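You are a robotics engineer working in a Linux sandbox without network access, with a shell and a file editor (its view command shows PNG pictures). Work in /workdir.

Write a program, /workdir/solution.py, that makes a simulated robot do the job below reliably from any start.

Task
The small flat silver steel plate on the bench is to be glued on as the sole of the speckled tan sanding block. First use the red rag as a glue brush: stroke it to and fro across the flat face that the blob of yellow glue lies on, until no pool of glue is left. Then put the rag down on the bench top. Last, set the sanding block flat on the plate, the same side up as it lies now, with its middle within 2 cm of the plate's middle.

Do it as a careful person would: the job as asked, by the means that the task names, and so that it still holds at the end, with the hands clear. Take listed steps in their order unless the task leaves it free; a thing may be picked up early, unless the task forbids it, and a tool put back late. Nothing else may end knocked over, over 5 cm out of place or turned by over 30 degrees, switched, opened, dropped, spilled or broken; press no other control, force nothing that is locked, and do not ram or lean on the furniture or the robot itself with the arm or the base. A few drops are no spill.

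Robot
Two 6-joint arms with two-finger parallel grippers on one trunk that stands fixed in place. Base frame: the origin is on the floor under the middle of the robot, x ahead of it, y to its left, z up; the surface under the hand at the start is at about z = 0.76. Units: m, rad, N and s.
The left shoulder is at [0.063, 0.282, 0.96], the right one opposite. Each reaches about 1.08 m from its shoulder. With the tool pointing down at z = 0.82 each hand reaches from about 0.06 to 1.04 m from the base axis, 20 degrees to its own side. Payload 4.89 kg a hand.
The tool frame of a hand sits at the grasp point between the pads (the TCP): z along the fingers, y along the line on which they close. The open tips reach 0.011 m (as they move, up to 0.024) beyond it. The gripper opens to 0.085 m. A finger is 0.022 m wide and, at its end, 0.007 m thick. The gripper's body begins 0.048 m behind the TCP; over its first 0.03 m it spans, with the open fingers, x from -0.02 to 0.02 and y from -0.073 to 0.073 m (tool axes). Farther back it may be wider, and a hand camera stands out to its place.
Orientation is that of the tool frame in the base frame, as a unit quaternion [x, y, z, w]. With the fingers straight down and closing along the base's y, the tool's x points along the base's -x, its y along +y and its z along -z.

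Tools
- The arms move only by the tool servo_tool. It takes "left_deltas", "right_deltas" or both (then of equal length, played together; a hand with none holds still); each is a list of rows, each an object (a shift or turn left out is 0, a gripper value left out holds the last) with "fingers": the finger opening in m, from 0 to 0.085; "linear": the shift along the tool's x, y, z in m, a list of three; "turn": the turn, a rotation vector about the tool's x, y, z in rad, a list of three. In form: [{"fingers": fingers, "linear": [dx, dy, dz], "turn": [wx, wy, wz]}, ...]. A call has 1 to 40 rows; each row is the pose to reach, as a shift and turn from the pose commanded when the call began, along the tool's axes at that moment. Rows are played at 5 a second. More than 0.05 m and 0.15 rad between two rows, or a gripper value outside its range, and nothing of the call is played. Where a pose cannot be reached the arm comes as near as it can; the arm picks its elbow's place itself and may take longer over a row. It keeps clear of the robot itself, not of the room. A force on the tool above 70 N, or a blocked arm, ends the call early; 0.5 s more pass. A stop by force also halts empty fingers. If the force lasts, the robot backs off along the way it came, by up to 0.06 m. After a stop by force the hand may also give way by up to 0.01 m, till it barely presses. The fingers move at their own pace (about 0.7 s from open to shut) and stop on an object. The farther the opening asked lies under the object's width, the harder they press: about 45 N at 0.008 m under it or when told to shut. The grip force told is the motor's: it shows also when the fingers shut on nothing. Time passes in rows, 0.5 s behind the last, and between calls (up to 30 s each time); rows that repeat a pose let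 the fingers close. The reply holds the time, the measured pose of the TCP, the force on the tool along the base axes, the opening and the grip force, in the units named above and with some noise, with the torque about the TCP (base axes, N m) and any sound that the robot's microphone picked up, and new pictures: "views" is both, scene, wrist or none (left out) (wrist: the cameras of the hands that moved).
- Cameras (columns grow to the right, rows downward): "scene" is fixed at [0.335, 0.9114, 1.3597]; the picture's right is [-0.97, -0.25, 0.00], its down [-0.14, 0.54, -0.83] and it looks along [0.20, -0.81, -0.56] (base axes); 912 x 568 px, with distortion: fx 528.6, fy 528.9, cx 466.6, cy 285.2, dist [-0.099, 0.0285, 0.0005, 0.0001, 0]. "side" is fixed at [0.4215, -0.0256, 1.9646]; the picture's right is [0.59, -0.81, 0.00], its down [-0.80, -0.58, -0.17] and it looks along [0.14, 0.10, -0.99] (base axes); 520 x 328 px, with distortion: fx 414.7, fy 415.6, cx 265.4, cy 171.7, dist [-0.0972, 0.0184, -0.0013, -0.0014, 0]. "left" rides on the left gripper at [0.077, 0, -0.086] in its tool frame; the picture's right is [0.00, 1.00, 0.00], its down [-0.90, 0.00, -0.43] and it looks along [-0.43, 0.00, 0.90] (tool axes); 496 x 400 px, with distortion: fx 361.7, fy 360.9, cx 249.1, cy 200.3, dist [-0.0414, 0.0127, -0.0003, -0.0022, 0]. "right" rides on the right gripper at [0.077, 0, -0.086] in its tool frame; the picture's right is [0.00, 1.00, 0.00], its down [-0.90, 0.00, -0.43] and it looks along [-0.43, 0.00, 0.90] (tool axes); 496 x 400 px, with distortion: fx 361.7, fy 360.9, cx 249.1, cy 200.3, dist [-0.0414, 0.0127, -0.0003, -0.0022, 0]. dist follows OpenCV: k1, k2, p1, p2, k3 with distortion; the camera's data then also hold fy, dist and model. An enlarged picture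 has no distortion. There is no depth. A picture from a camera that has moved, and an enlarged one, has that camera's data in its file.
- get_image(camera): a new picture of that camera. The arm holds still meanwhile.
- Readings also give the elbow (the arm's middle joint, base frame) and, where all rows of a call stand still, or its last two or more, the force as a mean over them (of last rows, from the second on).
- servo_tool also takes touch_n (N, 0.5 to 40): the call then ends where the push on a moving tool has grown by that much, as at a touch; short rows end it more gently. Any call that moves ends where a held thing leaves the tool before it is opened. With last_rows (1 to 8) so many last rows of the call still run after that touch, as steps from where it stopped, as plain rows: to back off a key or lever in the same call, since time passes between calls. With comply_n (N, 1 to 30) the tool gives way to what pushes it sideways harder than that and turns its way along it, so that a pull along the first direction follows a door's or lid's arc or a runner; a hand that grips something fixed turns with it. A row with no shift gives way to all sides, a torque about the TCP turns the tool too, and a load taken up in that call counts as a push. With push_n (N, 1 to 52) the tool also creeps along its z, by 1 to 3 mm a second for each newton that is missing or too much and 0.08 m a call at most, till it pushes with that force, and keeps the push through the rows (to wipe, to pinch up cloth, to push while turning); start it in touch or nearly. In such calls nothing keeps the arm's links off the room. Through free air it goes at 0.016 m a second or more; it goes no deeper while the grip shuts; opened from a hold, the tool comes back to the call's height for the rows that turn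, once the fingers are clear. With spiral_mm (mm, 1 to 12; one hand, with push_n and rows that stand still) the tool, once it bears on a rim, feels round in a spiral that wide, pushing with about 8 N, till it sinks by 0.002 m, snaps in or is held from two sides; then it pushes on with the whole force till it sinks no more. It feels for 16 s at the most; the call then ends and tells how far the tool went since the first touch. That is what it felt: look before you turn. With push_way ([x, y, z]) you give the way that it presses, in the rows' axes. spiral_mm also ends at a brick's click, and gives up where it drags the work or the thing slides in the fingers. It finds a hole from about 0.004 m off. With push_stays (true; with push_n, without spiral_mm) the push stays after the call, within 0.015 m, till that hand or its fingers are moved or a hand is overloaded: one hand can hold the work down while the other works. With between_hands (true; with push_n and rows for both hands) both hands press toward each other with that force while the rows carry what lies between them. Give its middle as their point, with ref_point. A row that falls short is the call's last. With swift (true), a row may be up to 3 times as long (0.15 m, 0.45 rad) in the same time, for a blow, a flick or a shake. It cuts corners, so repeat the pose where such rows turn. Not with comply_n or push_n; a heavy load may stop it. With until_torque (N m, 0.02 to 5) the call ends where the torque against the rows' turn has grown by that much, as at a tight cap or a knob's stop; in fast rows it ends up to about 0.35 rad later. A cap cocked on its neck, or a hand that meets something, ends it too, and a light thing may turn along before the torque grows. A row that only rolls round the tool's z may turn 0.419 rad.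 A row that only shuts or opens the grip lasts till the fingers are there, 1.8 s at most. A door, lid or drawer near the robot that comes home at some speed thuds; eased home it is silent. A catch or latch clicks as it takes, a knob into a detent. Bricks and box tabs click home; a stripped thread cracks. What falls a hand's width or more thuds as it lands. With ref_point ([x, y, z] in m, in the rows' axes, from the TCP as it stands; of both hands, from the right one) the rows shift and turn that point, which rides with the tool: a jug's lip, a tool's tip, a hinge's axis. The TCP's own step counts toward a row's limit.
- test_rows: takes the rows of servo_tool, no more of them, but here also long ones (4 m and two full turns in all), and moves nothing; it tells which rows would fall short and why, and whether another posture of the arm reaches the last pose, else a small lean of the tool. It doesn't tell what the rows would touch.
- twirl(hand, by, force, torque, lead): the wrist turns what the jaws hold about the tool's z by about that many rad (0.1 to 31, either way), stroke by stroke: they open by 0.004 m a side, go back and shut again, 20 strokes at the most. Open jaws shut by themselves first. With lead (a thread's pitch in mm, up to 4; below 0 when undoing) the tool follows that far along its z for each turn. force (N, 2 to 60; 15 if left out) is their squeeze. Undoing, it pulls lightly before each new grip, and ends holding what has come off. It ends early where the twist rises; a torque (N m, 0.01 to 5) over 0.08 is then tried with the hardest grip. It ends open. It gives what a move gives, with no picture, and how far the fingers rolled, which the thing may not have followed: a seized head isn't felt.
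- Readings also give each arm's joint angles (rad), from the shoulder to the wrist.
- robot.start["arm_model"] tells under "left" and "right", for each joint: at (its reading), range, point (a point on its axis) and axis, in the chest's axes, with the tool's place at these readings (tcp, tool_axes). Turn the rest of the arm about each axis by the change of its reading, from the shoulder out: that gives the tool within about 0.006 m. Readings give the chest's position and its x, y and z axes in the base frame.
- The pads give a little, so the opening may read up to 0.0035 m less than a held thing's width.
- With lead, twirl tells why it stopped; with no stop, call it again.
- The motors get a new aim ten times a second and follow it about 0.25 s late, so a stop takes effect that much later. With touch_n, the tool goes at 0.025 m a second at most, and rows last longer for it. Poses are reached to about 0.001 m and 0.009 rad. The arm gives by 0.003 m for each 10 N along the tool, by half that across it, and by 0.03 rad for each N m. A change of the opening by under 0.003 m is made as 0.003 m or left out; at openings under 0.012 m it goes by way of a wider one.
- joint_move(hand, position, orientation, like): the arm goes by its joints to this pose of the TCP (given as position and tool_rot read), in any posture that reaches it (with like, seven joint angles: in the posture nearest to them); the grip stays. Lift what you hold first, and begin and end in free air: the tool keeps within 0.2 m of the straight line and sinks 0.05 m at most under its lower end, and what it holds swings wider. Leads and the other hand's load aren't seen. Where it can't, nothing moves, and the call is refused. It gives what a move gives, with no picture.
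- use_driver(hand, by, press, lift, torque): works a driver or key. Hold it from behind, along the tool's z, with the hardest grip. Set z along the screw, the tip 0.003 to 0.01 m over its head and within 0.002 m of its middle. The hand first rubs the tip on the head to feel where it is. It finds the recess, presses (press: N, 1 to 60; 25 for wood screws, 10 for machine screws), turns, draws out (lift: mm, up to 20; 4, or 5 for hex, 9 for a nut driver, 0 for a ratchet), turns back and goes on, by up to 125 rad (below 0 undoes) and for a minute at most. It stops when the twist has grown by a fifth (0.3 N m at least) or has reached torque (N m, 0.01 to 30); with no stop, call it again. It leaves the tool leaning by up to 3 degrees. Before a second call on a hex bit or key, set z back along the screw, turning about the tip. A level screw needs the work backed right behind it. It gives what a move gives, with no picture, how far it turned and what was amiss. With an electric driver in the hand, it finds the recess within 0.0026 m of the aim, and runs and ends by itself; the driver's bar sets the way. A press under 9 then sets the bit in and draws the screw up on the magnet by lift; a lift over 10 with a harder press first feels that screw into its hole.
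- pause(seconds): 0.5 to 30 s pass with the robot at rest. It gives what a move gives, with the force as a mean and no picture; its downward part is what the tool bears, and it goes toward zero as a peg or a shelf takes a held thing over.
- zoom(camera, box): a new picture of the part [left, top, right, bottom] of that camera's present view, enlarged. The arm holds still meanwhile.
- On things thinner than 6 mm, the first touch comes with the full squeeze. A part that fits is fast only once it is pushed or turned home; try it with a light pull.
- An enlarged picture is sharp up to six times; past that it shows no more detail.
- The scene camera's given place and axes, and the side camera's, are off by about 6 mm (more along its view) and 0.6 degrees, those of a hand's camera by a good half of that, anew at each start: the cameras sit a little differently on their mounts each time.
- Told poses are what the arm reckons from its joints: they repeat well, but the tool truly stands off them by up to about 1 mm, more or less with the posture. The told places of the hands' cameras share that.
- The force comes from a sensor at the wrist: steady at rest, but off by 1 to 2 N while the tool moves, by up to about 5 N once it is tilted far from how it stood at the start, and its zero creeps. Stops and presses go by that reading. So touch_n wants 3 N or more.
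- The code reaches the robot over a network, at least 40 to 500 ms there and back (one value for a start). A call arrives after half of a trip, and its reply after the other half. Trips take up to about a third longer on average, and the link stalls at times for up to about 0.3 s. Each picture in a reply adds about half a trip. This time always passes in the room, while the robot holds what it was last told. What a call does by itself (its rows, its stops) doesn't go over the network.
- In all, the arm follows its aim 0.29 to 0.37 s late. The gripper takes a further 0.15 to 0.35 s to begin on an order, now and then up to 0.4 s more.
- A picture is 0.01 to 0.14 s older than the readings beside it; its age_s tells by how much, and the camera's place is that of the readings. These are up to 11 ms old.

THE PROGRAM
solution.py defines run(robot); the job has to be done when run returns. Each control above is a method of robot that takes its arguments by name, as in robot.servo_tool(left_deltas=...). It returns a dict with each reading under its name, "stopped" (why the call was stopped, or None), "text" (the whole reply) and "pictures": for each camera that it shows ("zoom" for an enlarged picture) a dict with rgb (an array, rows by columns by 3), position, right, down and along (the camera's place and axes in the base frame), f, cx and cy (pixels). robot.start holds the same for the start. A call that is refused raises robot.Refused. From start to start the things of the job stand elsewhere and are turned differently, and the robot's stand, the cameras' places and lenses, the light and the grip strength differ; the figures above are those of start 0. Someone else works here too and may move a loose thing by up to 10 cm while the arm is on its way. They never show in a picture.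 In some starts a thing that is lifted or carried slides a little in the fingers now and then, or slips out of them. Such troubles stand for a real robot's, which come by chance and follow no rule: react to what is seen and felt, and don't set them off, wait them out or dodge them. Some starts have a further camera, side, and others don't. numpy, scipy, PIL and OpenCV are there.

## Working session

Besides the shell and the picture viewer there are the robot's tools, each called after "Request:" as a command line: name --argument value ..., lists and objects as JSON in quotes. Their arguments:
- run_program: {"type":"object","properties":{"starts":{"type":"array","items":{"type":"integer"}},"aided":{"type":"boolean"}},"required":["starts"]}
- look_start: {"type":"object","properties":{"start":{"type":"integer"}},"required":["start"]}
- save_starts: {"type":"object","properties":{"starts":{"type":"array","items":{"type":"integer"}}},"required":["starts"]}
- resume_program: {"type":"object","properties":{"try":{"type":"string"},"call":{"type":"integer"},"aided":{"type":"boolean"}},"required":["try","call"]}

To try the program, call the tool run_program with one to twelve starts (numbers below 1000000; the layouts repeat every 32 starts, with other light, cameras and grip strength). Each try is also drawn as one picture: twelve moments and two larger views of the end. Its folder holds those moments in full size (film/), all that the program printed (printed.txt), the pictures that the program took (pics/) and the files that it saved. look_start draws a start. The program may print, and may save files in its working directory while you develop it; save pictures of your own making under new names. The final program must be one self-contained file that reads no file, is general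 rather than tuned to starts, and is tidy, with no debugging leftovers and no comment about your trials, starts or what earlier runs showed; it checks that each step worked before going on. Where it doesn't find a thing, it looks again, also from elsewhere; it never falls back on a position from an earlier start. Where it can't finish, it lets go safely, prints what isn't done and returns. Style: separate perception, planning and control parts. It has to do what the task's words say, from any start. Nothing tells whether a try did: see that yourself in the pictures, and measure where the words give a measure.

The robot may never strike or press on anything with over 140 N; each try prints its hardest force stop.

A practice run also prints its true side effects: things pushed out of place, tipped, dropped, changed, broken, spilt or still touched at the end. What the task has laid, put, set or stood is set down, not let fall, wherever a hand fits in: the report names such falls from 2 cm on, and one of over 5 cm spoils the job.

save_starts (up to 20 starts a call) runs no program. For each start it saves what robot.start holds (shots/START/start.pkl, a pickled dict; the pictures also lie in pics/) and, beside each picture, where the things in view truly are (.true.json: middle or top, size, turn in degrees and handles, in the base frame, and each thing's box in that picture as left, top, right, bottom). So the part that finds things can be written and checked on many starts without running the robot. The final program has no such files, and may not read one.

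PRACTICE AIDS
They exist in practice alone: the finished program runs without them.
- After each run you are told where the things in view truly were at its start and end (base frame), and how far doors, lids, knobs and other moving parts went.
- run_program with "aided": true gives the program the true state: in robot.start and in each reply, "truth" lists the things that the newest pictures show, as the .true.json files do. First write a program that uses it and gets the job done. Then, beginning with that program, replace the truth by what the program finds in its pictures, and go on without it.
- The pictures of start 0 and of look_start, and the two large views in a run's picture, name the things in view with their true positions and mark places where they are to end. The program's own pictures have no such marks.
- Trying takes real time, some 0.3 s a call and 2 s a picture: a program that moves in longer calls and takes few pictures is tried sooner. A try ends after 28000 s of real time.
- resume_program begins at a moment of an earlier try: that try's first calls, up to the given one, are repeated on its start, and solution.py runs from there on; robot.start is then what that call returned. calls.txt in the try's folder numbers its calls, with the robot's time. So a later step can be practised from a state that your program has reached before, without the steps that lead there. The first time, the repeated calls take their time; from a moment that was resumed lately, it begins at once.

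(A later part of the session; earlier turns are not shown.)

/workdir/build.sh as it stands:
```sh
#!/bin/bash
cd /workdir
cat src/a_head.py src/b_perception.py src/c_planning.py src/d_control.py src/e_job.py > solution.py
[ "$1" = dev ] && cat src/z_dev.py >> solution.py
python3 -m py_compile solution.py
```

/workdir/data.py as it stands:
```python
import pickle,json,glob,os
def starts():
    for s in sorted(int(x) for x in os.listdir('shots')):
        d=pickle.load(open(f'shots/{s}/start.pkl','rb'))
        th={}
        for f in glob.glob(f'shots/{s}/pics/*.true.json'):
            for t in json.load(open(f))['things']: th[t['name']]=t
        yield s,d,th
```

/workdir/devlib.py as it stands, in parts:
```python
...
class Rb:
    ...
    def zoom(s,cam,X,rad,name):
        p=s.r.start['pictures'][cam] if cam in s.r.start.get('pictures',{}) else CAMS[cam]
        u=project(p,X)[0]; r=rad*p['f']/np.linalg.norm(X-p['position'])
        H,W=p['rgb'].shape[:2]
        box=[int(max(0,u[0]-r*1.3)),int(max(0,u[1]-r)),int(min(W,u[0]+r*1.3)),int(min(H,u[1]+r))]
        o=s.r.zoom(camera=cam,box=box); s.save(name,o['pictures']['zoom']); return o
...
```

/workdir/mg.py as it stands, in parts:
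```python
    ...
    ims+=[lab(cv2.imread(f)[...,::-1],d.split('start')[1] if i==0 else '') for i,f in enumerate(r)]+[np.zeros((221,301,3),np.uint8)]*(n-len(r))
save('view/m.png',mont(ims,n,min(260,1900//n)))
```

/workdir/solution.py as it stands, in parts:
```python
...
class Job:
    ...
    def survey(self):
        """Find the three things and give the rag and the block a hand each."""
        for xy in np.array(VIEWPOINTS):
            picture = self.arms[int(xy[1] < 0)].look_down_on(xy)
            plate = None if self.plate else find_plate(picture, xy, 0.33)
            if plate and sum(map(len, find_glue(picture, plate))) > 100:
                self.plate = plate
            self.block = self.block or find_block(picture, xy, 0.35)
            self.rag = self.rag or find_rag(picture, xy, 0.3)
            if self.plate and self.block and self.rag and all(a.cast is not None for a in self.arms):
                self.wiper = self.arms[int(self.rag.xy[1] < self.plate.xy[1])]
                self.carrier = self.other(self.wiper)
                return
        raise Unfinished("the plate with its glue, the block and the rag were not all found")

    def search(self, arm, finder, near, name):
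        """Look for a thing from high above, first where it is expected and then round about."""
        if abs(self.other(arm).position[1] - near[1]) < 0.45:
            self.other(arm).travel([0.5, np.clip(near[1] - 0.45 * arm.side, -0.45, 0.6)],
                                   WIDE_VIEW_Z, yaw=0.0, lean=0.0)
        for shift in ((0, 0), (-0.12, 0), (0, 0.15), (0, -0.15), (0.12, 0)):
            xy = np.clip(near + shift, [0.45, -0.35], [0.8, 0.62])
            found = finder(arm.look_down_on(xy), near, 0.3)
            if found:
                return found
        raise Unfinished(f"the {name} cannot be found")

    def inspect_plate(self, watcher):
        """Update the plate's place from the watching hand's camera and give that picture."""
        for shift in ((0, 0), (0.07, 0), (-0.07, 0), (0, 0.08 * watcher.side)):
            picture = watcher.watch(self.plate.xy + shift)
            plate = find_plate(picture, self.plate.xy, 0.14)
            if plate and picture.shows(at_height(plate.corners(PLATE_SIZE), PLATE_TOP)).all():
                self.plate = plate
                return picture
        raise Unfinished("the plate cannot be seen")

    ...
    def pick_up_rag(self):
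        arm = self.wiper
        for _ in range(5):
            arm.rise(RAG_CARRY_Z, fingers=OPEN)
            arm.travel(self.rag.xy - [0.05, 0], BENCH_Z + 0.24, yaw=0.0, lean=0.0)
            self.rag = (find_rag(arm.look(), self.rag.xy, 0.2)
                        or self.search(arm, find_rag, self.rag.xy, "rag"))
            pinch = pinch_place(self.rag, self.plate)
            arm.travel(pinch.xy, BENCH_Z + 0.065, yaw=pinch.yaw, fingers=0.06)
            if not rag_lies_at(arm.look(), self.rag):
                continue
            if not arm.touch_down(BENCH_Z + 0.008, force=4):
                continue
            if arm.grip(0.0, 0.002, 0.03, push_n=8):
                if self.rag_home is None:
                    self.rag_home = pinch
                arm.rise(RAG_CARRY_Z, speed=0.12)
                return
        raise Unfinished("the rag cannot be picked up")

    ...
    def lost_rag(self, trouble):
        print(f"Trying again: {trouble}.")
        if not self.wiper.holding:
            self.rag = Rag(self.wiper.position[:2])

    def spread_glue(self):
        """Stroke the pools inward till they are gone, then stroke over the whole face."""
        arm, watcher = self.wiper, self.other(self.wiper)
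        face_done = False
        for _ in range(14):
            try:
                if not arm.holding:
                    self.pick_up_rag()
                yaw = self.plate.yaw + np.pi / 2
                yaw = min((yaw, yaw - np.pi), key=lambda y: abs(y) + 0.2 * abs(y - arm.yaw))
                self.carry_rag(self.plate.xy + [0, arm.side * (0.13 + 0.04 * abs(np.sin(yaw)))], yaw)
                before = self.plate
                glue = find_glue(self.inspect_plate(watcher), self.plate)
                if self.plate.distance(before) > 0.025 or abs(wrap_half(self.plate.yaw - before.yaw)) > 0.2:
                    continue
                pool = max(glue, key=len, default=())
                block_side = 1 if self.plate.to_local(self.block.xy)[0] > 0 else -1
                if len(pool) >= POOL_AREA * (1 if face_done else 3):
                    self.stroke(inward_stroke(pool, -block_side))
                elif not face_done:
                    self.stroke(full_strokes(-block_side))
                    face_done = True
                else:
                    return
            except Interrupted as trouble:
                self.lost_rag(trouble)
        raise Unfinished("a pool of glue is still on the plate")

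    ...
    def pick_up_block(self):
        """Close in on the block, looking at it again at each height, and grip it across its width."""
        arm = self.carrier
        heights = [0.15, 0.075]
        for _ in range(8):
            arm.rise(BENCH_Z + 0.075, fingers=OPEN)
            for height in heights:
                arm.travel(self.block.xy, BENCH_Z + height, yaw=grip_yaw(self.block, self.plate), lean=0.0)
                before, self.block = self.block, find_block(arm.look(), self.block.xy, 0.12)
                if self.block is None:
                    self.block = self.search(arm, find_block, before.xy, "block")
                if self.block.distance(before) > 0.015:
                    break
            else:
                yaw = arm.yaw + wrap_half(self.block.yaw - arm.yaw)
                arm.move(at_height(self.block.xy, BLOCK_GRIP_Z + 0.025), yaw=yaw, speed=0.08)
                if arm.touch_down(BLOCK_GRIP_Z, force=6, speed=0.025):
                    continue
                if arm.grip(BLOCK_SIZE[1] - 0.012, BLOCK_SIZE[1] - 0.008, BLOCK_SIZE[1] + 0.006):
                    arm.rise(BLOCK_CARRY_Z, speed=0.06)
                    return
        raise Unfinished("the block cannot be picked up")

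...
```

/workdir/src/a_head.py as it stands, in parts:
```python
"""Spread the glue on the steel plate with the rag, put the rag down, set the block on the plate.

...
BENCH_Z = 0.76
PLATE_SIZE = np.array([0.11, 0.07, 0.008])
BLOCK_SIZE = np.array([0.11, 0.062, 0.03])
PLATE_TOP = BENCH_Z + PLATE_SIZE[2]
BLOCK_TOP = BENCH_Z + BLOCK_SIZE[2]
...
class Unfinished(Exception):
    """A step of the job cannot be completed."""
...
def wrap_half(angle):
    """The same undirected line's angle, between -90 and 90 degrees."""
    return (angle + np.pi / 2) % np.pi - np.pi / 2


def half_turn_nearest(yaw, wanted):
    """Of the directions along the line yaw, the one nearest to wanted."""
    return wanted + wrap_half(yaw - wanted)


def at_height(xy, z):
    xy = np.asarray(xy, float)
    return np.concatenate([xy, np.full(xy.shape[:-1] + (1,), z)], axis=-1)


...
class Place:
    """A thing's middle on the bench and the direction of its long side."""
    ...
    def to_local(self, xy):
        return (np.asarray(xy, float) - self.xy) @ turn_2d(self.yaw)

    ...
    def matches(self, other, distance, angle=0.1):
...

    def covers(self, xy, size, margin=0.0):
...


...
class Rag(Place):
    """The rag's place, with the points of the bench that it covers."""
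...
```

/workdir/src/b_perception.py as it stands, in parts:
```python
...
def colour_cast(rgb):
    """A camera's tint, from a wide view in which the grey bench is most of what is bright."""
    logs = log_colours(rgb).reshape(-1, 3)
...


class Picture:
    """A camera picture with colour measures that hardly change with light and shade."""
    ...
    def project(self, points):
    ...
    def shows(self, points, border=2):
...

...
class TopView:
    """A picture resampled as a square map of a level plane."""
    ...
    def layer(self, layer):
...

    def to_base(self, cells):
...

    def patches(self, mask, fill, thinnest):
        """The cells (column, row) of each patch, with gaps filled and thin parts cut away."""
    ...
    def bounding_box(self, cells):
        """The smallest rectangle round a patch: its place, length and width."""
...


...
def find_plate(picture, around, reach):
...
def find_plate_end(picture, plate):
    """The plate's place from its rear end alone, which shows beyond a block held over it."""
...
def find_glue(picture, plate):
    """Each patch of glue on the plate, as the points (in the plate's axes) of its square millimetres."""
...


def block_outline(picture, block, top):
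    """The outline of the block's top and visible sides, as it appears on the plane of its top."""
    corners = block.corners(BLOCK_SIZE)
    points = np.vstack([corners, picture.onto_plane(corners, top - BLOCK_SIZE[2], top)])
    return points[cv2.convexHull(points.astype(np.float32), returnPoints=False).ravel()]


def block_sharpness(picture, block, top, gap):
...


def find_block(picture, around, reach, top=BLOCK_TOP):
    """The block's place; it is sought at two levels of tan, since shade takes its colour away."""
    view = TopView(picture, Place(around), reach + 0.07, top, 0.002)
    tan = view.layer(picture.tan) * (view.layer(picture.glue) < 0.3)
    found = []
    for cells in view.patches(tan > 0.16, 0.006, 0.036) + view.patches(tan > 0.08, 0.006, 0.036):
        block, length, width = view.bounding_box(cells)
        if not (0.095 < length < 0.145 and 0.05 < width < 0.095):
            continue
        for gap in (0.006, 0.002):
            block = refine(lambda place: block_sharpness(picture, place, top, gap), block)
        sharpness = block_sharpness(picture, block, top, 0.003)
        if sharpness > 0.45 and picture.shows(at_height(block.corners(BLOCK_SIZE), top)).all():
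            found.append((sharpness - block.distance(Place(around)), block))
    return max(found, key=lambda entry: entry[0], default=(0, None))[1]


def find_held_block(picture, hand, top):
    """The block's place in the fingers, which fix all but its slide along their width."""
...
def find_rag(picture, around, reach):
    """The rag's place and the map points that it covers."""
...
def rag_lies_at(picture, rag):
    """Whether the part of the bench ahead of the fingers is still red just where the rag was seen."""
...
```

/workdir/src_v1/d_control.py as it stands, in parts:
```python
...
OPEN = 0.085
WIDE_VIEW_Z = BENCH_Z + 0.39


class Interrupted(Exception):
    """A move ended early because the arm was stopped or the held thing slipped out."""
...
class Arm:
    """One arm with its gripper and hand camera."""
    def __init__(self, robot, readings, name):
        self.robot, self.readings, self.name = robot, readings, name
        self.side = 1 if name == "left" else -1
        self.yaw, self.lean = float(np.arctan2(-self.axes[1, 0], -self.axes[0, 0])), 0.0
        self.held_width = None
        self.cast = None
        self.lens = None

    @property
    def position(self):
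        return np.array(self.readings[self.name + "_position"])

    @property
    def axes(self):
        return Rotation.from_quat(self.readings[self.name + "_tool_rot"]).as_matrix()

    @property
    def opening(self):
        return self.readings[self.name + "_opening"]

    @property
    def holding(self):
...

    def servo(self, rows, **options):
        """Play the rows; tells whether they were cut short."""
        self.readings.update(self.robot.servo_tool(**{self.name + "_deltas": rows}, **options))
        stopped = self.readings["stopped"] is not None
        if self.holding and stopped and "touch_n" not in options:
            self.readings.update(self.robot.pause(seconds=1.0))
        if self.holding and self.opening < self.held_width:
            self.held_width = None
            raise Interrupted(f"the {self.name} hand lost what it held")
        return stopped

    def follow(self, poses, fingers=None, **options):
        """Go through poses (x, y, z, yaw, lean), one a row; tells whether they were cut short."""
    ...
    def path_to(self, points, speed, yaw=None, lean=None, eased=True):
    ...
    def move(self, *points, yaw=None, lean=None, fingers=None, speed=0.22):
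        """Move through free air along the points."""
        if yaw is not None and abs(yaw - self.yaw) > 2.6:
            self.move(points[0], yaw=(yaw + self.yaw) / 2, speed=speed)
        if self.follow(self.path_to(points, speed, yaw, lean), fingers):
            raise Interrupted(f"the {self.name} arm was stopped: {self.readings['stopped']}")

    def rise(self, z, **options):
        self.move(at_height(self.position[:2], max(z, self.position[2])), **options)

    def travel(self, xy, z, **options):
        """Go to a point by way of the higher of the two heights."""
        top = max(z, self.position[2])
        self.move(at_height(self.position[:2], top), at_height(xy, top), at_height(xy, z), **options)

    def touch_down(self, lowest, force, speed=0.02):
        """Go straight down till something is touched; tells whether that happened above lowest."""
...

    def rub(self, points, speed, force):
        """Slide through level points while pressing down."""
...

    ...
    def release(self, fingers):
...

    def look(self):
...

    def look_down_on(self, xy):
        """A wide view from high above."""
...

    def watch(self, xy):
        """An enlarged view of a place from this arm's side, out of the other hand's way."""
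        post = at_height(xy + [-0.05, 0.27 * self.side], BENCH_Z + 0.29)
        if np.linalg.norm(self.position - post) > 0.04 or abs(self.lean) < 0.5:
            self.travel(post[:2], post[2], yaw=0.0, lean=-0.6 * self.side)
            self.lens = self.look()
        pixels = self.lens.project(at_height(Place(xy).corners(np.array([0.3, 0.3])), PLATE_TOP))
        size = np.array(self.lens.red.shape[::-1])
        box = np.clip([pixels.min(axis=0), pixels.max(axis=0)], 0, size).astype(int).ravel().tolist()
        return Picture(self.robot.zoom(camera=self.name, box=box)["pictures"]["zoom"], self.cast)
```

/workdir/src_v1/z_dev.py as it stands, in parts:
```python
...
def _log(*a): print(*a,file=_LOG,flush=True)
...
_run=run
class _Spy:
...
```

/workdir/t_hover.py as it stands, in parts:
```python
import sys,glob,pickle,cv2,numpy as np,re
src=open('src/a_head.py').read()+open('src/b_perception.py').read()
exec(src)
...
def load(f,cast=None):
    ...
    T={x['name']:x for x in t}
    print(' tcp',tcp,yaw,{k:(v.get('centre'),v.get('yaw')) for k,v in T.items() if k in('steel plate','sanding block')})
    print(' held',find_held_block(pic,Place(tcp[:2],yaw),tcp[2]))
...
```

```bash
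cd /workdir && cat > src/c_planning.py <<'EOF'
# --------------------------------------------------------------------------------------
# Planning
# --------------------------------------------------------------------------------------

POOL_AREA = 12          # square millimetres from which a patch of glue counts as a pool
STROKE_END = 0.046      # farthest that the fingers go from the plate's middle, along it


@dataclass
class Stroke:
    """The fingers' path over the plate, in the plate's axes."""
    path: list
    speed: float


def inward_stroke(pool, first_side):
    """A slow stroke from behind a pool toward the plate's middle.

    The rag pushes a wave of glue ahead of it, so the stroke stops well short of the far end.
    """
    along, across = pool.mean(axis=0)
    side = np.sign(along) if abs(along) > 0.01 else first_side
    start = min(STROKE_END, (side * pool[:, 0]).max() + 0.02)
    end, speed = (0.008, 0.008) if len(pool) > 1000 else (-0.003, 0.012)
    return Stroke([[side * start, np.clip(across, -0.018, 0.018)], [side * end, 0.0]], speed)


def full_strokes(first_side):
    """Strokes to and fro from end to end, in lanes that cover the whole face."""
    lanes = (0.0, 0.0, 0.016, 0.016, -0.016, -0.016, 0.0)
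    path = [[first_side * (-1) ** index * 0.04, lane] for index, lane in enumerate(lanes)]
    return Stroke(path + [[0.0, 0.0]], 0.035)


def pinch_place(rag, plate, block, in_reach):
    """Where to pinch the rag, and the hand's yaw, so that both fingers land on level cloth."""
    spots = rag.cover[in_reach(rag.cover)]
    if not len(spots):
        raise Unfinished("the rag is out of reach")
    for thing in (plate, block):
        if rag.distance(thing) < 0.045:
            return Place(thing.xy, wrap_half(thing.yaw + np.pi / 2))
        clear = ~thing.covers(spots, PLATE_SIZE, margin=0.035)
        spots = spots[clear] if clear.any() else spots
    length, width = np.ptp(rag.to_local(rag.cover), axis=0)
    yaw = rag.yaw if length > 1.2 * width else wrap_half(2 * rag.yaw) / 2
    return Place(spots[np.linalg.norm(spots - rag.xy, axis=1).argmin()], yaw)


def rest_place(home, plate):
    """Where to lay the rag: where it was taken from, but well clear of the plate."""
    away = home.xy - plate.xy
    distance = np.linalg.norm(away)
    return Place(plate.xy + away * max(1.0, 0.18 / distance), home.yaw)


EOF
python3 - <<'EOF'
p='/workdir/src/d_control.py'
s=open(p).read()
s=s.replace('''WIDE_VIEW_Z = BENCH_Z + 0.39
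''','''WIDE_VIEW_Z = BENCH_Z + 0.39
REACH = {0.8: 0.91, 0.93: 0.88, 1.0: 0.86, 1.15: 0.79}      # with the fingers down, by height
''')
s=s.replace('''        self.held_width = None
        self.cast = None
        self.lens = None
''','''        self.base = np.array(robot.start["arm_model"][name]["point"][0][:2])
        self.held_width = None
        self.cast = None
        self.post_view = None
        self.sight_shift = np.zeros(3)
''')
s=s.replace('''    def servo(self, rows''','''    def overreach(self, xy, z):
        """By how much places lie beyond the arm's reach; negative within it."""
        return np.linalg.norm(xy - self.base, axis=-1) - np.interp(z, list(REACH), list(REACH.values()))

    def toward(self, xy, z):
        """The place within reach that is nearest to the given one."""
        return xy - (xy - self.base) * max(self.overreach(xy, z), 0) / np.linalg.norm(xy - self.base)

    def servo(self, rows''')
s=s.replace('''        if self.holding and stopped and "touch_n" not in options:
''','''        if self.holding and stopped:
''')
s=s.replace('''        if self.follow(self.path_to(points, speed, yaw, lean), fingers):
            raise Interrupted(f"the {self.name} arm was stopped: {self.readings['stopped']}")

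    def rise(self, z, **options):
        self.move(at_height(self.position[:2], max(z, self.position[2])), **options)

    def travel(self, xy, z, **options):
        """Go to a point by way of the higher of the two heights."""
        top = max(z, self.position[2])
        self.move(at_height(self.position[:2], top), at_height(xy, top), at_height(xy, z), **options)
''','''        stopped = self.follow(self.path_to(points, speed, yaw, lean), fingers)
        if stopped or np.linalg.norm(self.position - points[-1]) > 0.015:
            raise Interrupted(f"the {self.name} arm was held up on its way")

    def rise(self, z, **options):
        z = max(z, self.position[2])
        self.move(at_height(self.toward(self.position[:2], z), z), **options)

    def travel(self, xy, z, **options):
        """Go to a point, or as near as the arm reaches, by way of the higher of the two heights."""
        top = max(z, self.position[2])
        corners = ((self.position[:2], top), (xy, top), (xy, z))
        self.move(*(at_height(self.toward(*corner), corner[1]) for corner in corners), **options)
''')
s=s.replace('''                raise Interrupted(f"the {self.name} arm was stopped: {self.readings['stopped']}")

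    def grip''','''                raise Interrupted(f"the {self.name} arm was held up in a stroke")

    def press(self, force):
        self.servo([{"linear": [0, 0, 0]}] * 10, push_n=force)

    def grip''')
a=s.index('    def watch(')
s=s[:a]+'''    def watch(self, xy, span=0.3):
        """An enlarged view of a place from this arm's side, out of the other hand's way."""
        post = at_height(xy + [-0.05, 0.27 * self.side], BENCH_Z + 0.29)
        if np.linalg.norm(self.position - post) > 0.04 or abs(self.lean) < 0.5:
            self.travel(post[:2], post[2], yaw=0.0, lean=-0.6 * self.side)
            self.post_view = self.look()
        pixels = self.post_view.project(at_height(Place(xy).corners(np.full(2, span)), PLATE_TOP))
        size = np.array(self.post_view.red.shape[::-1])
        box = np.clip([pixels.min(axis=0), pixels.max(axis=0)], 0, size).astype(int).ravel().tolist()
        data = self.robot.zoom(camera=self.name, box=box)["pictures"]["zoom"]
        return Picture({**data, "position": data["position"] + self.sight_shift}, self.cast)


'''
open(p,'w').write(s)
EOF
cat > src/e_job.py <<'EOF'
# --------------------------------------------------------------------------------------
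# The job
# --------------------------------------------------------------------------------------

TIP_REACH = 0.024       # how far the shut fingertips reach beyond the TCP
RAG_CARRY_Z = BENCH_Z + 0.165
BLOCK_CARRY_Z = BLOCK_TOP + 0.026
CLOSE_VIEW_Z = BENCH_Z + 0.15
VIEWPOINTS = ((0.61, 0.4), (0.61, -0.1), (0.65, 0.25), (0.5, 0.5), (0.5, -0.3), (0.78, 0.4),
              (0.76, -0.2), (0.55, 0.15), (0.55, -0.05))


def retry(tries, failure, attempt):
    """Repeat attempt() till it reports success."""
    for _ in range(tries):
        try:
            if attempt():
                return
        except Interrupted as trouble:
            print(f"Trying again: {trouble}.")
    raise Unfinished(failure)


class Job:
    """One hand, the worker, does the handling; the other one watches the plate for it."""

    def __init__(self, robot):
        readings = dict(robot.start)
        self.arms = [Arm(robot, readings, name) for name in ("left", "right")]
        self.worker, self.watcher = self.arms
        self.plate = self.block = self.rag = None
        self.rag_home = None
        self.face_brushed = False

    # Looking

    def make_room(self, arm, xy):
        """Take the other hand away from where this one is going."""
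        other = self.arms[arm is self.arms[0]]
        if (xy[1] - other.position[1]) * arm.side < 0.37:
            aside = np.array([0.5, np.clip(xy[1] - 0.4 * arm.side, -0.55, 0.55)])
            other.travel(aside, WIDE_VIEW_Z, yaw=0.0, lean=0.0)

    def view_from_above(self, arm, xy):
        self.make_room(arm, xy)
        return arm.look_down_on(xy)

    def search(self, finder, near, name):
        """Look for a thing from high above, first where it is expected and then round about."""
        for shift in ((0, 0), (-0.12, 0), (0, 0.15), (0, -0.15), (0.12, 0)):
            xy = np.clip(near + shift, [0.45, -0.3], [0.8, 0.6])
            found = finder(self.view_from_above(self.worker, xy), near, 0.3)
            if found:
                return found
        raise Unfinished(f"the {name} cannot be found")

    def survey(self):
        """Find the three things and give the work to the arm that reaches them best."""
        for xy in np.array(VIEWPOINTS):
            picture = self.view_from_above(self.arms[int(xy[1] < 0)], xy)
            self.plate = self.plate or find_glued_plate(picture, xy, 0.33)
            self.block = self.block or find_block(picture, xy, 0.35)
            self.rag = self.rag or find_rag(picture, xy, 0.3)
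            things = (self.plate, self.block, self.rag)
            if all(things) and all(arm.cast is not None for arm in self.arms):
                self.worker, self.watcher = sorted(
                    self.arms, key=lambda arm: max(arm.overreach(thing.xy, BENCH_Z) for thing in things))
                retry(3, "the two hands do not see the plate at one place", self.align_cameras)
                return
        raise Unfinished("the plate with its glue, the block and the rag were not all found")

    def align_cameras(self):
        """Correct the watcher's slanted view by what the worker sees of the plate from above."""
        self.plate = self.search(find_glued_plate, self.plate.xy, "plate")
        seen = find_plate(self.watcher.watch(self.plate.xy), self.plate.xy, 0.1)
        if not (seen and seen.matches(self.plate, 0.022)):
            return False
        self.watcher.sight_shift[:2] += self.plate.xy - seen.xy
        return True

    def inspect_plate(self, clearance, z, yaw):
        """With the worker waiting beside it, find the plate anew; gives the watcher's picture."""
        tries = ((0, 0, 0), (0.1, 0, 0), (0.1, 0.08, 0), (0.1, -0.08, 0), (0.1, 0, 0.08))
        for wider, ahead, aside in tries:
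            self.worker.travel(self.plate.xy + [0, self.worker.side * (clearance + wider)], z,
                               yaw=yaw, speed=0.14)
            picture = self.watcher.watch(self.plate.xy + [ahead, aside * self.watcher.side], 0.3 + wider)
            plate = find_plate(picture, self.plate.xy, 0.06 + wider)
            if plate and picture.shows(at_height(plate.corners(PLATE_SIZE), PLATE_TOP)).all():
                self.plate = plate
                return picture
        raise Unfinished("the plate cannot be seen")

    # The rag

    def pick_up_rag(self):
        """Look at the rag, make sure from close by that it is still there, and pinch it."""
        arm = self.worker
        doubted = None
        for _ in range(6):
            arm.rise(RAG_CARRY_Z, fingers=OPEN)
            self.make_room(arm, self.rag.xy)
            arm.travel(self.rag.xy - [0.05, 0], BENCH_Z + 0.24, yaw=0.0, lean=0.0)
            before = self.rag
            self.rag = find_rag(arm.look(), before.xy, 0.2) or self.search(find_rag, before.xy, "rag")
            if self.rag.distance(before) > 0.025:
                continue
            pinch = pinch_place(self.rag, self.plate, self.block,
                                lambda spots: arm.overreach(spots, RAG_CARRY_Z) < 0)
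            arm.travel(pinch.xy, BENCH_Z + 0.075, yaw=pinch.yaw, fingers=0.06)
            if not (doubted and doubted.distance(self.rag) < 0.01 or rag_lies_at(arm.look(), self.rag)):
                doubted = self.rag
                continue
            if arm.touch_down(BENCH_Z + 0.008, force=4) and arm.grip(0.0, 0.002, 0.03, push_n=8):
                self.rag_home = self.rag_home or pinch
                arm.rise(RAG_CARRY_Z, speed=0.12)
                return
        raise Unfinished("the rag cannot be picked up")

    def hold_rag(self):
        """See to it that the rag is in the hand, also after it has slipped out."""
        if self.worker.lost_at is not None:
            self.rag, self.worker.lost_at = Rag(self.worker.lost_at), None
        if not self.worker.holding:
            self.pick_up_rag()

    def stroke(self, stroke):
        arm = self.worker
        path = self.plate.to_base(stroke.path)
        arm.travel(path[0], RAG_CARRY_Z, speed=0.12)
        arm.move(at_height(path[0], PLATE_TOP + TIP_REACH + 0.03), speed=0.07)
        arm.touch_down(BENCH_Z + TIP_REACH, force=3)
        arm.rub(path[1:], stroke.speed, force=4)
        arm.rise(RAG_CARRY_Z, speed=0.1)

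    def brush(self):
        """Look at the glue and make the stroke that it calls for; tells whether none is needed."""
        self.hold_rag()
        before = self.plate
        yaw = half_turn_nearest(before.yaw + np.pi / 2, 0.2 * self.worker.yaw)
        picture = self.inspect_plate(0.11 + 0.04 * abs(np.sin(yaw)), RAG_CARRY_Z, yaw)
        if not self.plate.matches(before, 0.015):
            self.face_brushed = False
            return False
        pool = max(find_glue(picture, self.plate), key=len, default=())
        side = -1 if self.plate.to_local(self.block.xy)[0] > 0 else 1
        if len(pool) >= POOL_AREA * (1 if self.face_brushed else 3):
            self.stroke(inward_stroke(pool, side))
        elif not self.face_brushed:
            self.stroke(full_strokes(side))
            self.face_brushed = True
        else:
            return True
        return False

    def spread_glue(self):
        retry(16, "a pool of glue is still on the plate", self.brush)

    def lay_rag(self):
        arm, place = self.worker, rest_place(self.rag_home, self.plate)
        self.make_room(arm, place.xy)
        arm.travel(place.xy, RAG_CARRY_Z, yaw=place.yaw, speed=0.14)
        arm.move(at_height(arm.position[:2], BENCH_Z + TIP_REACH + 0.035), speed=0.07)
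        arm.touch_down(BENCH_Z + TIP_REACH, force=3)
        arm.release(0.05)
        self.rag = Rag(place.xy)
        arm.rise(RAG_CARRY_Z, speed=0.1, fingers=OPEN)

    def put_rag_down(self):
        def attempt():
            self.hold_rag()
            self.lay_rag()
            laid, self.rag = self.rag, self.search(find_rag, self.rag.xy, "rag")
            on_plate = self.plate.covers(self.rag.cover, PLATE_SIZE, margin=0.005).any()
            return self.rag.distance(laid) < 0.12 and not on_plate

        retry(4, "the rag does not lie clear on the bench", attempt)

    # The block

    def pick_up_block(self):
        """Close in on the block, looking at it again at each height, and grip it across its width."""
        arm = self.worker
        for _ in range(8):
            arm.rise(BENCH_Z + 0.075, fingers=OPEN)
            for z in (CLOSE_VIEW_Z, BENCH_Z + 0.075):
                before = self.block
                arm.travel(before.xy, z, yaw=half_turn_nearest(before.yaw, 0.7 * arm.side), lean=0.0)
                self.block = (find_block(arm.look(), before.xy, 0.12)
                              or self.search(find_block, before.xy, "block"))
                if not self.block.matches(before, 0.015, 0.2) or arm.position[2] > z + 0.01:
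                    break
            else:
                if self.grip_block():
                    return
        raise Unfinished("the block cannot be picked up")

    def grip_block(self):
        arm, width = self.worker, BLOCK_SIZE[1]
        arm.move(at_height(self.block.xy, BLOCK_TOP + 0.025),
                 yaw=half_turn_nearest(self.block.yaw, arm.yaw), speed=0.08)
        if arm.touch_down(BLOCK_TOP, force=6, speed=0.025):
            return False
        if not (arm.grip(width - 0.012, width - 0.008, width + 0.006)
                and find_held_block(arm.look(), arm.place, BLOCK_TOP).distance(arm.place) < 0.015):
            arm.release(OPEN)
            return False
        arm.rise(BLOCK_CARRY_Z, speed=0.06)
        return True

    def line_block_up(self):
        """Bring the held block over the plate, by a picture that shows the ends of both."""
        arm = self.worker
        doubted = None
        for _ in range(4):
            self.inspect_plate(0.14, BLOCK_CARRY_Z, arm.yaw)
            plate = Place(self.plate.xy, half_turn_nearest(self.plate.yaw, 0.5 * arm.yaw))
            arm.travel(plate.to_base([0.016, 0]), BLOCK_CARRY_Z, yaw=plate.yaw, speed=0.1)
            picture = arm.look()
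            fit = find_plate_end(picture, plate)
            if fit or (doubted and doubted.matches(plate, 0.005)):
                self.plate = fit or plate
                slide = arm.place.to_local(find_held_block(picture, arm.place, BLOCK_CARRY_Z).xy)
                arm.move(at_height(self.plate.to_base(-slide), BLOCK_CARRY_Z), yaw=self.plate.yaw, speed=0.05)
                return
            doubted = plate
        raise Unfinished("the block cannot be lined up with the plate")

    def place_block(self):
        """Set the block on the plate; tells whether it is then seen to lie there."""
        arm = self.worker
        if arm.lost_at is not None:
            self.block, arm.lost_at = Place(arm.lost_at, arm.yaw), None
        if not arm.holding:
            self.pick_up_block()
        self.line_block_up()
        if not arm.touch_down(BLOCK_TOP + 0.003, force=6, speed=0.012):
            arm.rise(BLOCK_CARRY_Z, speed=0.06)
            return False
        arm.press(12)
        arm.release(OPEN)
        self.block = arm.place
        arm.rise(CLOSE_VIEW_Z, speed=0.12)

        def find_on_plate(picture, around, reach):
            return find_block(picture, around, reach, top=PLATE_TOP + BLOCK_SIZE[2])

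        self.block = (find_on_plate(arm.look(), self.block.xy, 0.12)
                      or self.search(find_on_plate, self.block.xy, "block"))
        return self.block.matches(self.plate, 0.01, 0.15)

    def set_block(self):
        retry(5, "the block does not lie on the plate's middle", self.place_block)

    def let_go(self):
        """Set down whatever is still held and take the hand clear."""
        arm = self.worker
        if arm.holding and arm.opening < 0.03:
            self.lay_rag()
        elif arm.holding:
            arm.touch_down(BLOCK_TOP - 0.005, force=6)
            arm.release(OPEN)
        arm.rise(BENCH_Z + 0.24, fingers=OPEN)


def run(robot):
    job = Job(robot)
    troubles = (Unfinished, Interrupted, robot.Refused)
    steps = [("find the things", job.survey), ("spread the glue", job.spread_glue),
             ("put the rag down", job.put_rag_down), ("set the block on the plate", job.set_block)]
    try:
        while steps:
            steps[0][1]()
            steps.pop(0)
        print("Done: the glue is spread, the rag is down and the block lies on the plate.")
    except troubles as trouble:
        print(f"Not done: {', '.join(name for name, _ in steps)} ({trouble}).")
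    try:
        job.let_go()
    except troubles as trouble:
        print(f"The hand is not clear: {trouble}.")
EOF
python3 - <<'EOF'
p='/workdir/src/d_control.py'
s=open(p).read()
s=s.replace('''        self.held_width = None
        self.cast = None
''','''        self.held_width = None
        self.lost_at = None
        self.cast = None
''')
s=s.replace('''            self.held_width = None
            raise Interrupted''','''            self.held_width, self.lost_at = None, self.position[:2]
            raise Interrupted''')
s=s.replace('''    @property
    def axes(self):''','''    @property
    def place(self):
        return Place(self.position[:2], self.yaw)

    @property
    def axes(self):''')
open(p,'w').write(s)
p='/workdir/src/b_perception.py'
s=open(p).read()
s=s.replace('''def block_outline(''','''def find_glued_plate(picture, around, reach):
    plate = find_plate(picture, around, reach)
    return plate if plate and sum(map(len, find_glue(picture, plate))) > 100 else None


def block_outline(''')
open(p,'w').write(s)
EOF
python3 - <<'EOF'
import pickle,json
for s in range(100,124):
    d=pickle.load(open(f'/workdir/shots/{s}/start.pkl','rb')); print(s,d['left_position'],end='; ')
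EOF
timeout 560 python3 tperc.py
```

```text
100 [0.6269, 0.2773, 0.9733]; 101 [0.5811, 0.3617, 1.0361]; 102 [0.5456, 0.3293, 0.9733]; 103 [0.5972, 0.2449, 1.0359]; 104 [0.5211, 0.2072, 1.0686]; 105 [0.5759, 0.2563, 1.0442]; 106 [0.5435, 0.4032, 1.0054]; 107 [0.602, 0.3455, 0.9993]; 108 [0.5826, 0.3468, 0.9701]; 109 [0.5874, 0.3232, 1.0595]; 110 [0.4971, 0.4394, 1.0628]; 111 [0.6753, 0.4381, 1.0652]; 112 [0.5499, 0.3315, 1.0041]; 113 [0.526, 0.4754, 1.0137]; 114 [0.6453, 0.3692, 1.0154]; 115 [0.6149, 0.2882, 1.0124]; 116 [0.588, 0.3631, 1.0292]; 117 [0.6431, 0.3309, 0.9917]; 118 [0.607, 0.3973, 0.9771]; 119 [0.6018, 0.3168, 1.0167]; 120 [0.5803, 0.2998, 0.9827]; 121 [0.6195, 0.3481, 1.0533]; 122 [0.6038, 0.3078, 1.0019]; 123 [0.7028, 0.2519, 0.9844]; 18 left plate ERR [0.2564 0.0682] -1.4 False 0.8474282622337341
106 right plate ERR [ 0.1133 -0.2458] -4.2 False 0.6003328561782837
114 left plate ERR [0.2629 0.0725] 0.9 False 0.7470664381980896
120 right plate ERR [ 0.1134 -0.2491] -1.4 False 0.6366633176803589
127 left block MISSED 
plate 55 mean [-5.2000e-01 -1.1000e+00 -5.0000e-02  9.2000e-01  1.3618e+03] sd [ 3.31  3.29  0.42  0.09 35.99] min [-7.110e+00 -7.930e+00 -1.380e+00  6.400e-01  1.251e+03] max [6.310e+00 6.680e+00 6.900e-01 1.000e+00 1.442e+03]
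block 39 mean [-0.77 -1.08 -0.26  0.    0.  ] sd [2.87 2.47 0.35 0.   0.  ] min [-6.96 -5.79 -0.96  0.    0.  ] max [5.19 4.05 0.72 0.   0.  ]
rag 29 mean [ -0.73  -0.36 -43.45   0.     0.  ] sd [ 3.11  2.22 44.97  0.    0.  ] min [ -5.92  -5.02 -90.     0.     0.  ] max [6.65 3.25 0.   0.   0.  ]
0.2628171443939209
```

```bash
cd /workdir && cat > t3.py <<'EOF'
exec(open('src/a_head.py').read()+open('src/b_perception.py').read())
from data import *
S=[]
for s,d,th in starts():
  p=Picture(d['pictures']['left'],colour_cast(d['pictures']['left']['rgb']))
  T=Place(np.array(th['sanding block']['centre'][:2]),np.radians(th['sanding block']['yaw']))
  r=find_block(p,T.xy,0.1)
  if r: S.append(round(block_sharpness(p,r,.79,.003),2))
  if s==127:
    view = TopView(p, Place(T.xy), 0.15, .79, 0.002); tan = view.layer(p.tan) * (view.layer(p.glue) < 0.3)
    for l in (.16,.08): print([view.bounding_box(c) for c in view.patches(tan>l,.006,.036)])
    print(T,block_sharpness(p,T,.79,.003))
    cv2.imwrite('view/m.png',np.hstack([p.data['rgb'][...,::-1],cv2.cvtColor(np.clip(p.tan*400+60,0,255).astype(np.uint8),cv2.COLOR_GRAY2BGR)]))
print(sorted(S))
EOF
python3 t3.py
```

```text
[(Place(xy=array([0.578, 0.511]), yaw=np.float64(-1.5707963267948966)), 0.11, 0.06)]
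[(Place(xy=array([0.579     , 0.51099998]), yaw=np.float64(-1.5707963267948966)), 0.10999998474121093, 0.06199999237060547)]
Place(xy=array([0.578, 0.512]), yaw=np.float64(-1.5707963267948966)) 0.5163813243313484
[np.float64(0.49), np.float64(0.53), np.float64(0.6), np.float64(0.6), np.float64(0.62), np.float64(0.62), np.float64(0.63), np.float64(0.63), np.float64(0.65), np.float64(0.65), np.float64(0.67), np.float64(0.68), np.float64(0.68), np.float64(0.7), np.float64(0.71), np.float64(0.71), np.float64(0.71), np.float64(0.72), np.float64(0.73), np.float64(0.75), np.float64(0.75), np.float64(0.76), np.float64(0.77), np.float64(0.77), np.float64(0.78), np.float64(0.78), np.float64(0.8), np.float64(0.8), np.float64(0.8), np.float64(0.81), np.float64(0.82), np.float64(0.83), np.float64(0.83), np.float64(0.85), np.float64(0.85), np.float64(0.86), np.float64(0.86), np.float64(0.86), np.float64(0.87)]
```

View /workdir/view/m.png

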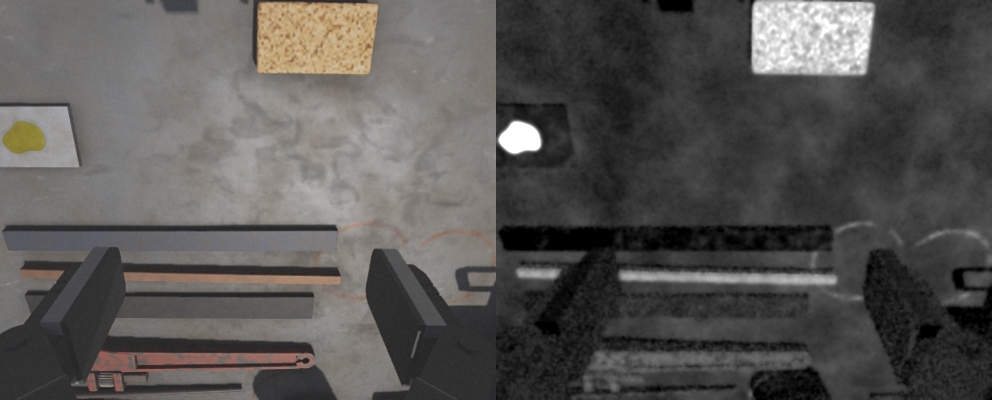

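```bash
cd /workdir && sed -i 's/if sharpness > 0.45 and/if sharpness > 0.3 and/' src/b_perception.py && python3 - <<'EOF'
import pickle
ids={}
import glob
for f in glob.glob('shots/*/start.pkl'):
    d=pickle.load(open(f,'rb')); ids[tuple(d['left_position'])]=int(f.split('/')[1])
print(len(ids))
s=open('src/z_dev.py').read()
a=s.index('def run(robot):')
s=s[:a]+f'_IDS={ids}\n'+'''_fpe=find_plate_end
def find_plate_end(picture,plate):
    r=_fpe(picture,plate); _log('   end',plate,'->',r); return r
_fhb=find_held_block
def find_held_block(picture,hand,top):
    r=_fhb(picture,hand,top); _log('   held',hand.to_local(r.xy)); return r
_fb=find_block
def find_block(picture,around,reach,top=BLOCK_TOP):
    r=_fb(picture,around,reach,top); _log('   block',r,r and round(block_sharpness(picture,r,top,.003),2)); return r
_fr=find_rag
def find_rag(picture,around,reach):
    r=_fr(picture,around,reach); _log('   rag',r and (r.xy,round(r.yaw,2),len(r.cover))); return r
_lay=Job.put_rag_down
def _put(self):
    _lay(self)
    w=self.worker; w.travel(self.plate.xy,0.93,yaw=0.0); find_glue(w.look(),self.plate)
Job.put_rag_down=_put
def run(robot):
    start=_IDS.get(tuple(robot.start['left_position']),-1)
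    _variant(start)
    _run(_Spy(robot))
'''
open('src/z_dev.py','w').write(s)
open('build.sh','w').write('''#!/bin/bash
cd /workdir
cat src/a_head.py src/b_perception.py src/c_planning.py src/d_control.py src/e_job.py > solution.py
[ "$1" = dev ] && cat src/z_dev.py src/z_var.py >> solution.py
python3 -m py_compile solution.py
''')
EOF
cat > src/z_var.py <<'EOF'

def _variant(start):
    v='ABCD'[start%4]; _log('VARIANT',v,start)
    old=Job.stroke; n=[0]
    def timed(arm,poses):
        arm.follow(np.array([[*p,arm.yaw,0] for p in poses]))
    def stroke(self,s):
        arm=self.worker; n[0]+=1; P=self.plate
        if len(s.path)>3: return old(self,s)
        if n[0]==1 and v=='A':
            arm.travel(P.xy,RAG_CARRY_Z,speed=.12); arm.move(at_height(P.xy,.878),speed=.07)
            t=np.arange(1,121)*.2
            timed(arm,[[*P.to_base([0.018*np.sin(2*np.pi*x/6),0]),.878-x/24*.063] for x in t])
            arm.touch_down(BENCH_Z+TIP_REACH,force=3,speed=.005)
            arm.rise(RAG_CARRY_Z,speed=.1); return
        if n[0]==1 and v=='B':
            arm.travel(P.xy,RAG_CARRY_Z,speed=.12); arm.move(at_height(P.xy,.875),speed=.07)
            arm.touch_down(BENCH_Z+TIP_REACH,force=3,speed=.005)
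            arm.rise(RAG_CARRY_Z,speed=.1); return
        if n[0]==1 and v=='D':
            arm.travel(P.xy,RAG_CARRY_Z,speed=.12); arm.move(at_height(P.xy,.835),speed=.02)
            arm.move(*[at_height(P.to_base([u,0]),.835) for u in (.03,-.03,.03,-.03,0)],speed=.022)
            arm.rise(RAG_CARRY_Z,speed=.1); return
        path=P.to_base(s.path)
        arm.travel(path[0],RAG_CARRY_Z,speed=.12); arm.move(at_height(path[0],.86),speed=.07)
        arm.touch_down(BENCH_Z+TIP_REACH,force=3,speed=.01)
        arm.rub(path[1:],.004 if v=='C' else .008,force=3)
        arm.rise(RAG_CARRY_Z,speed=.1)
    Job.stroke=stroke
EOF
./build.sh dev
```

```text
72
```

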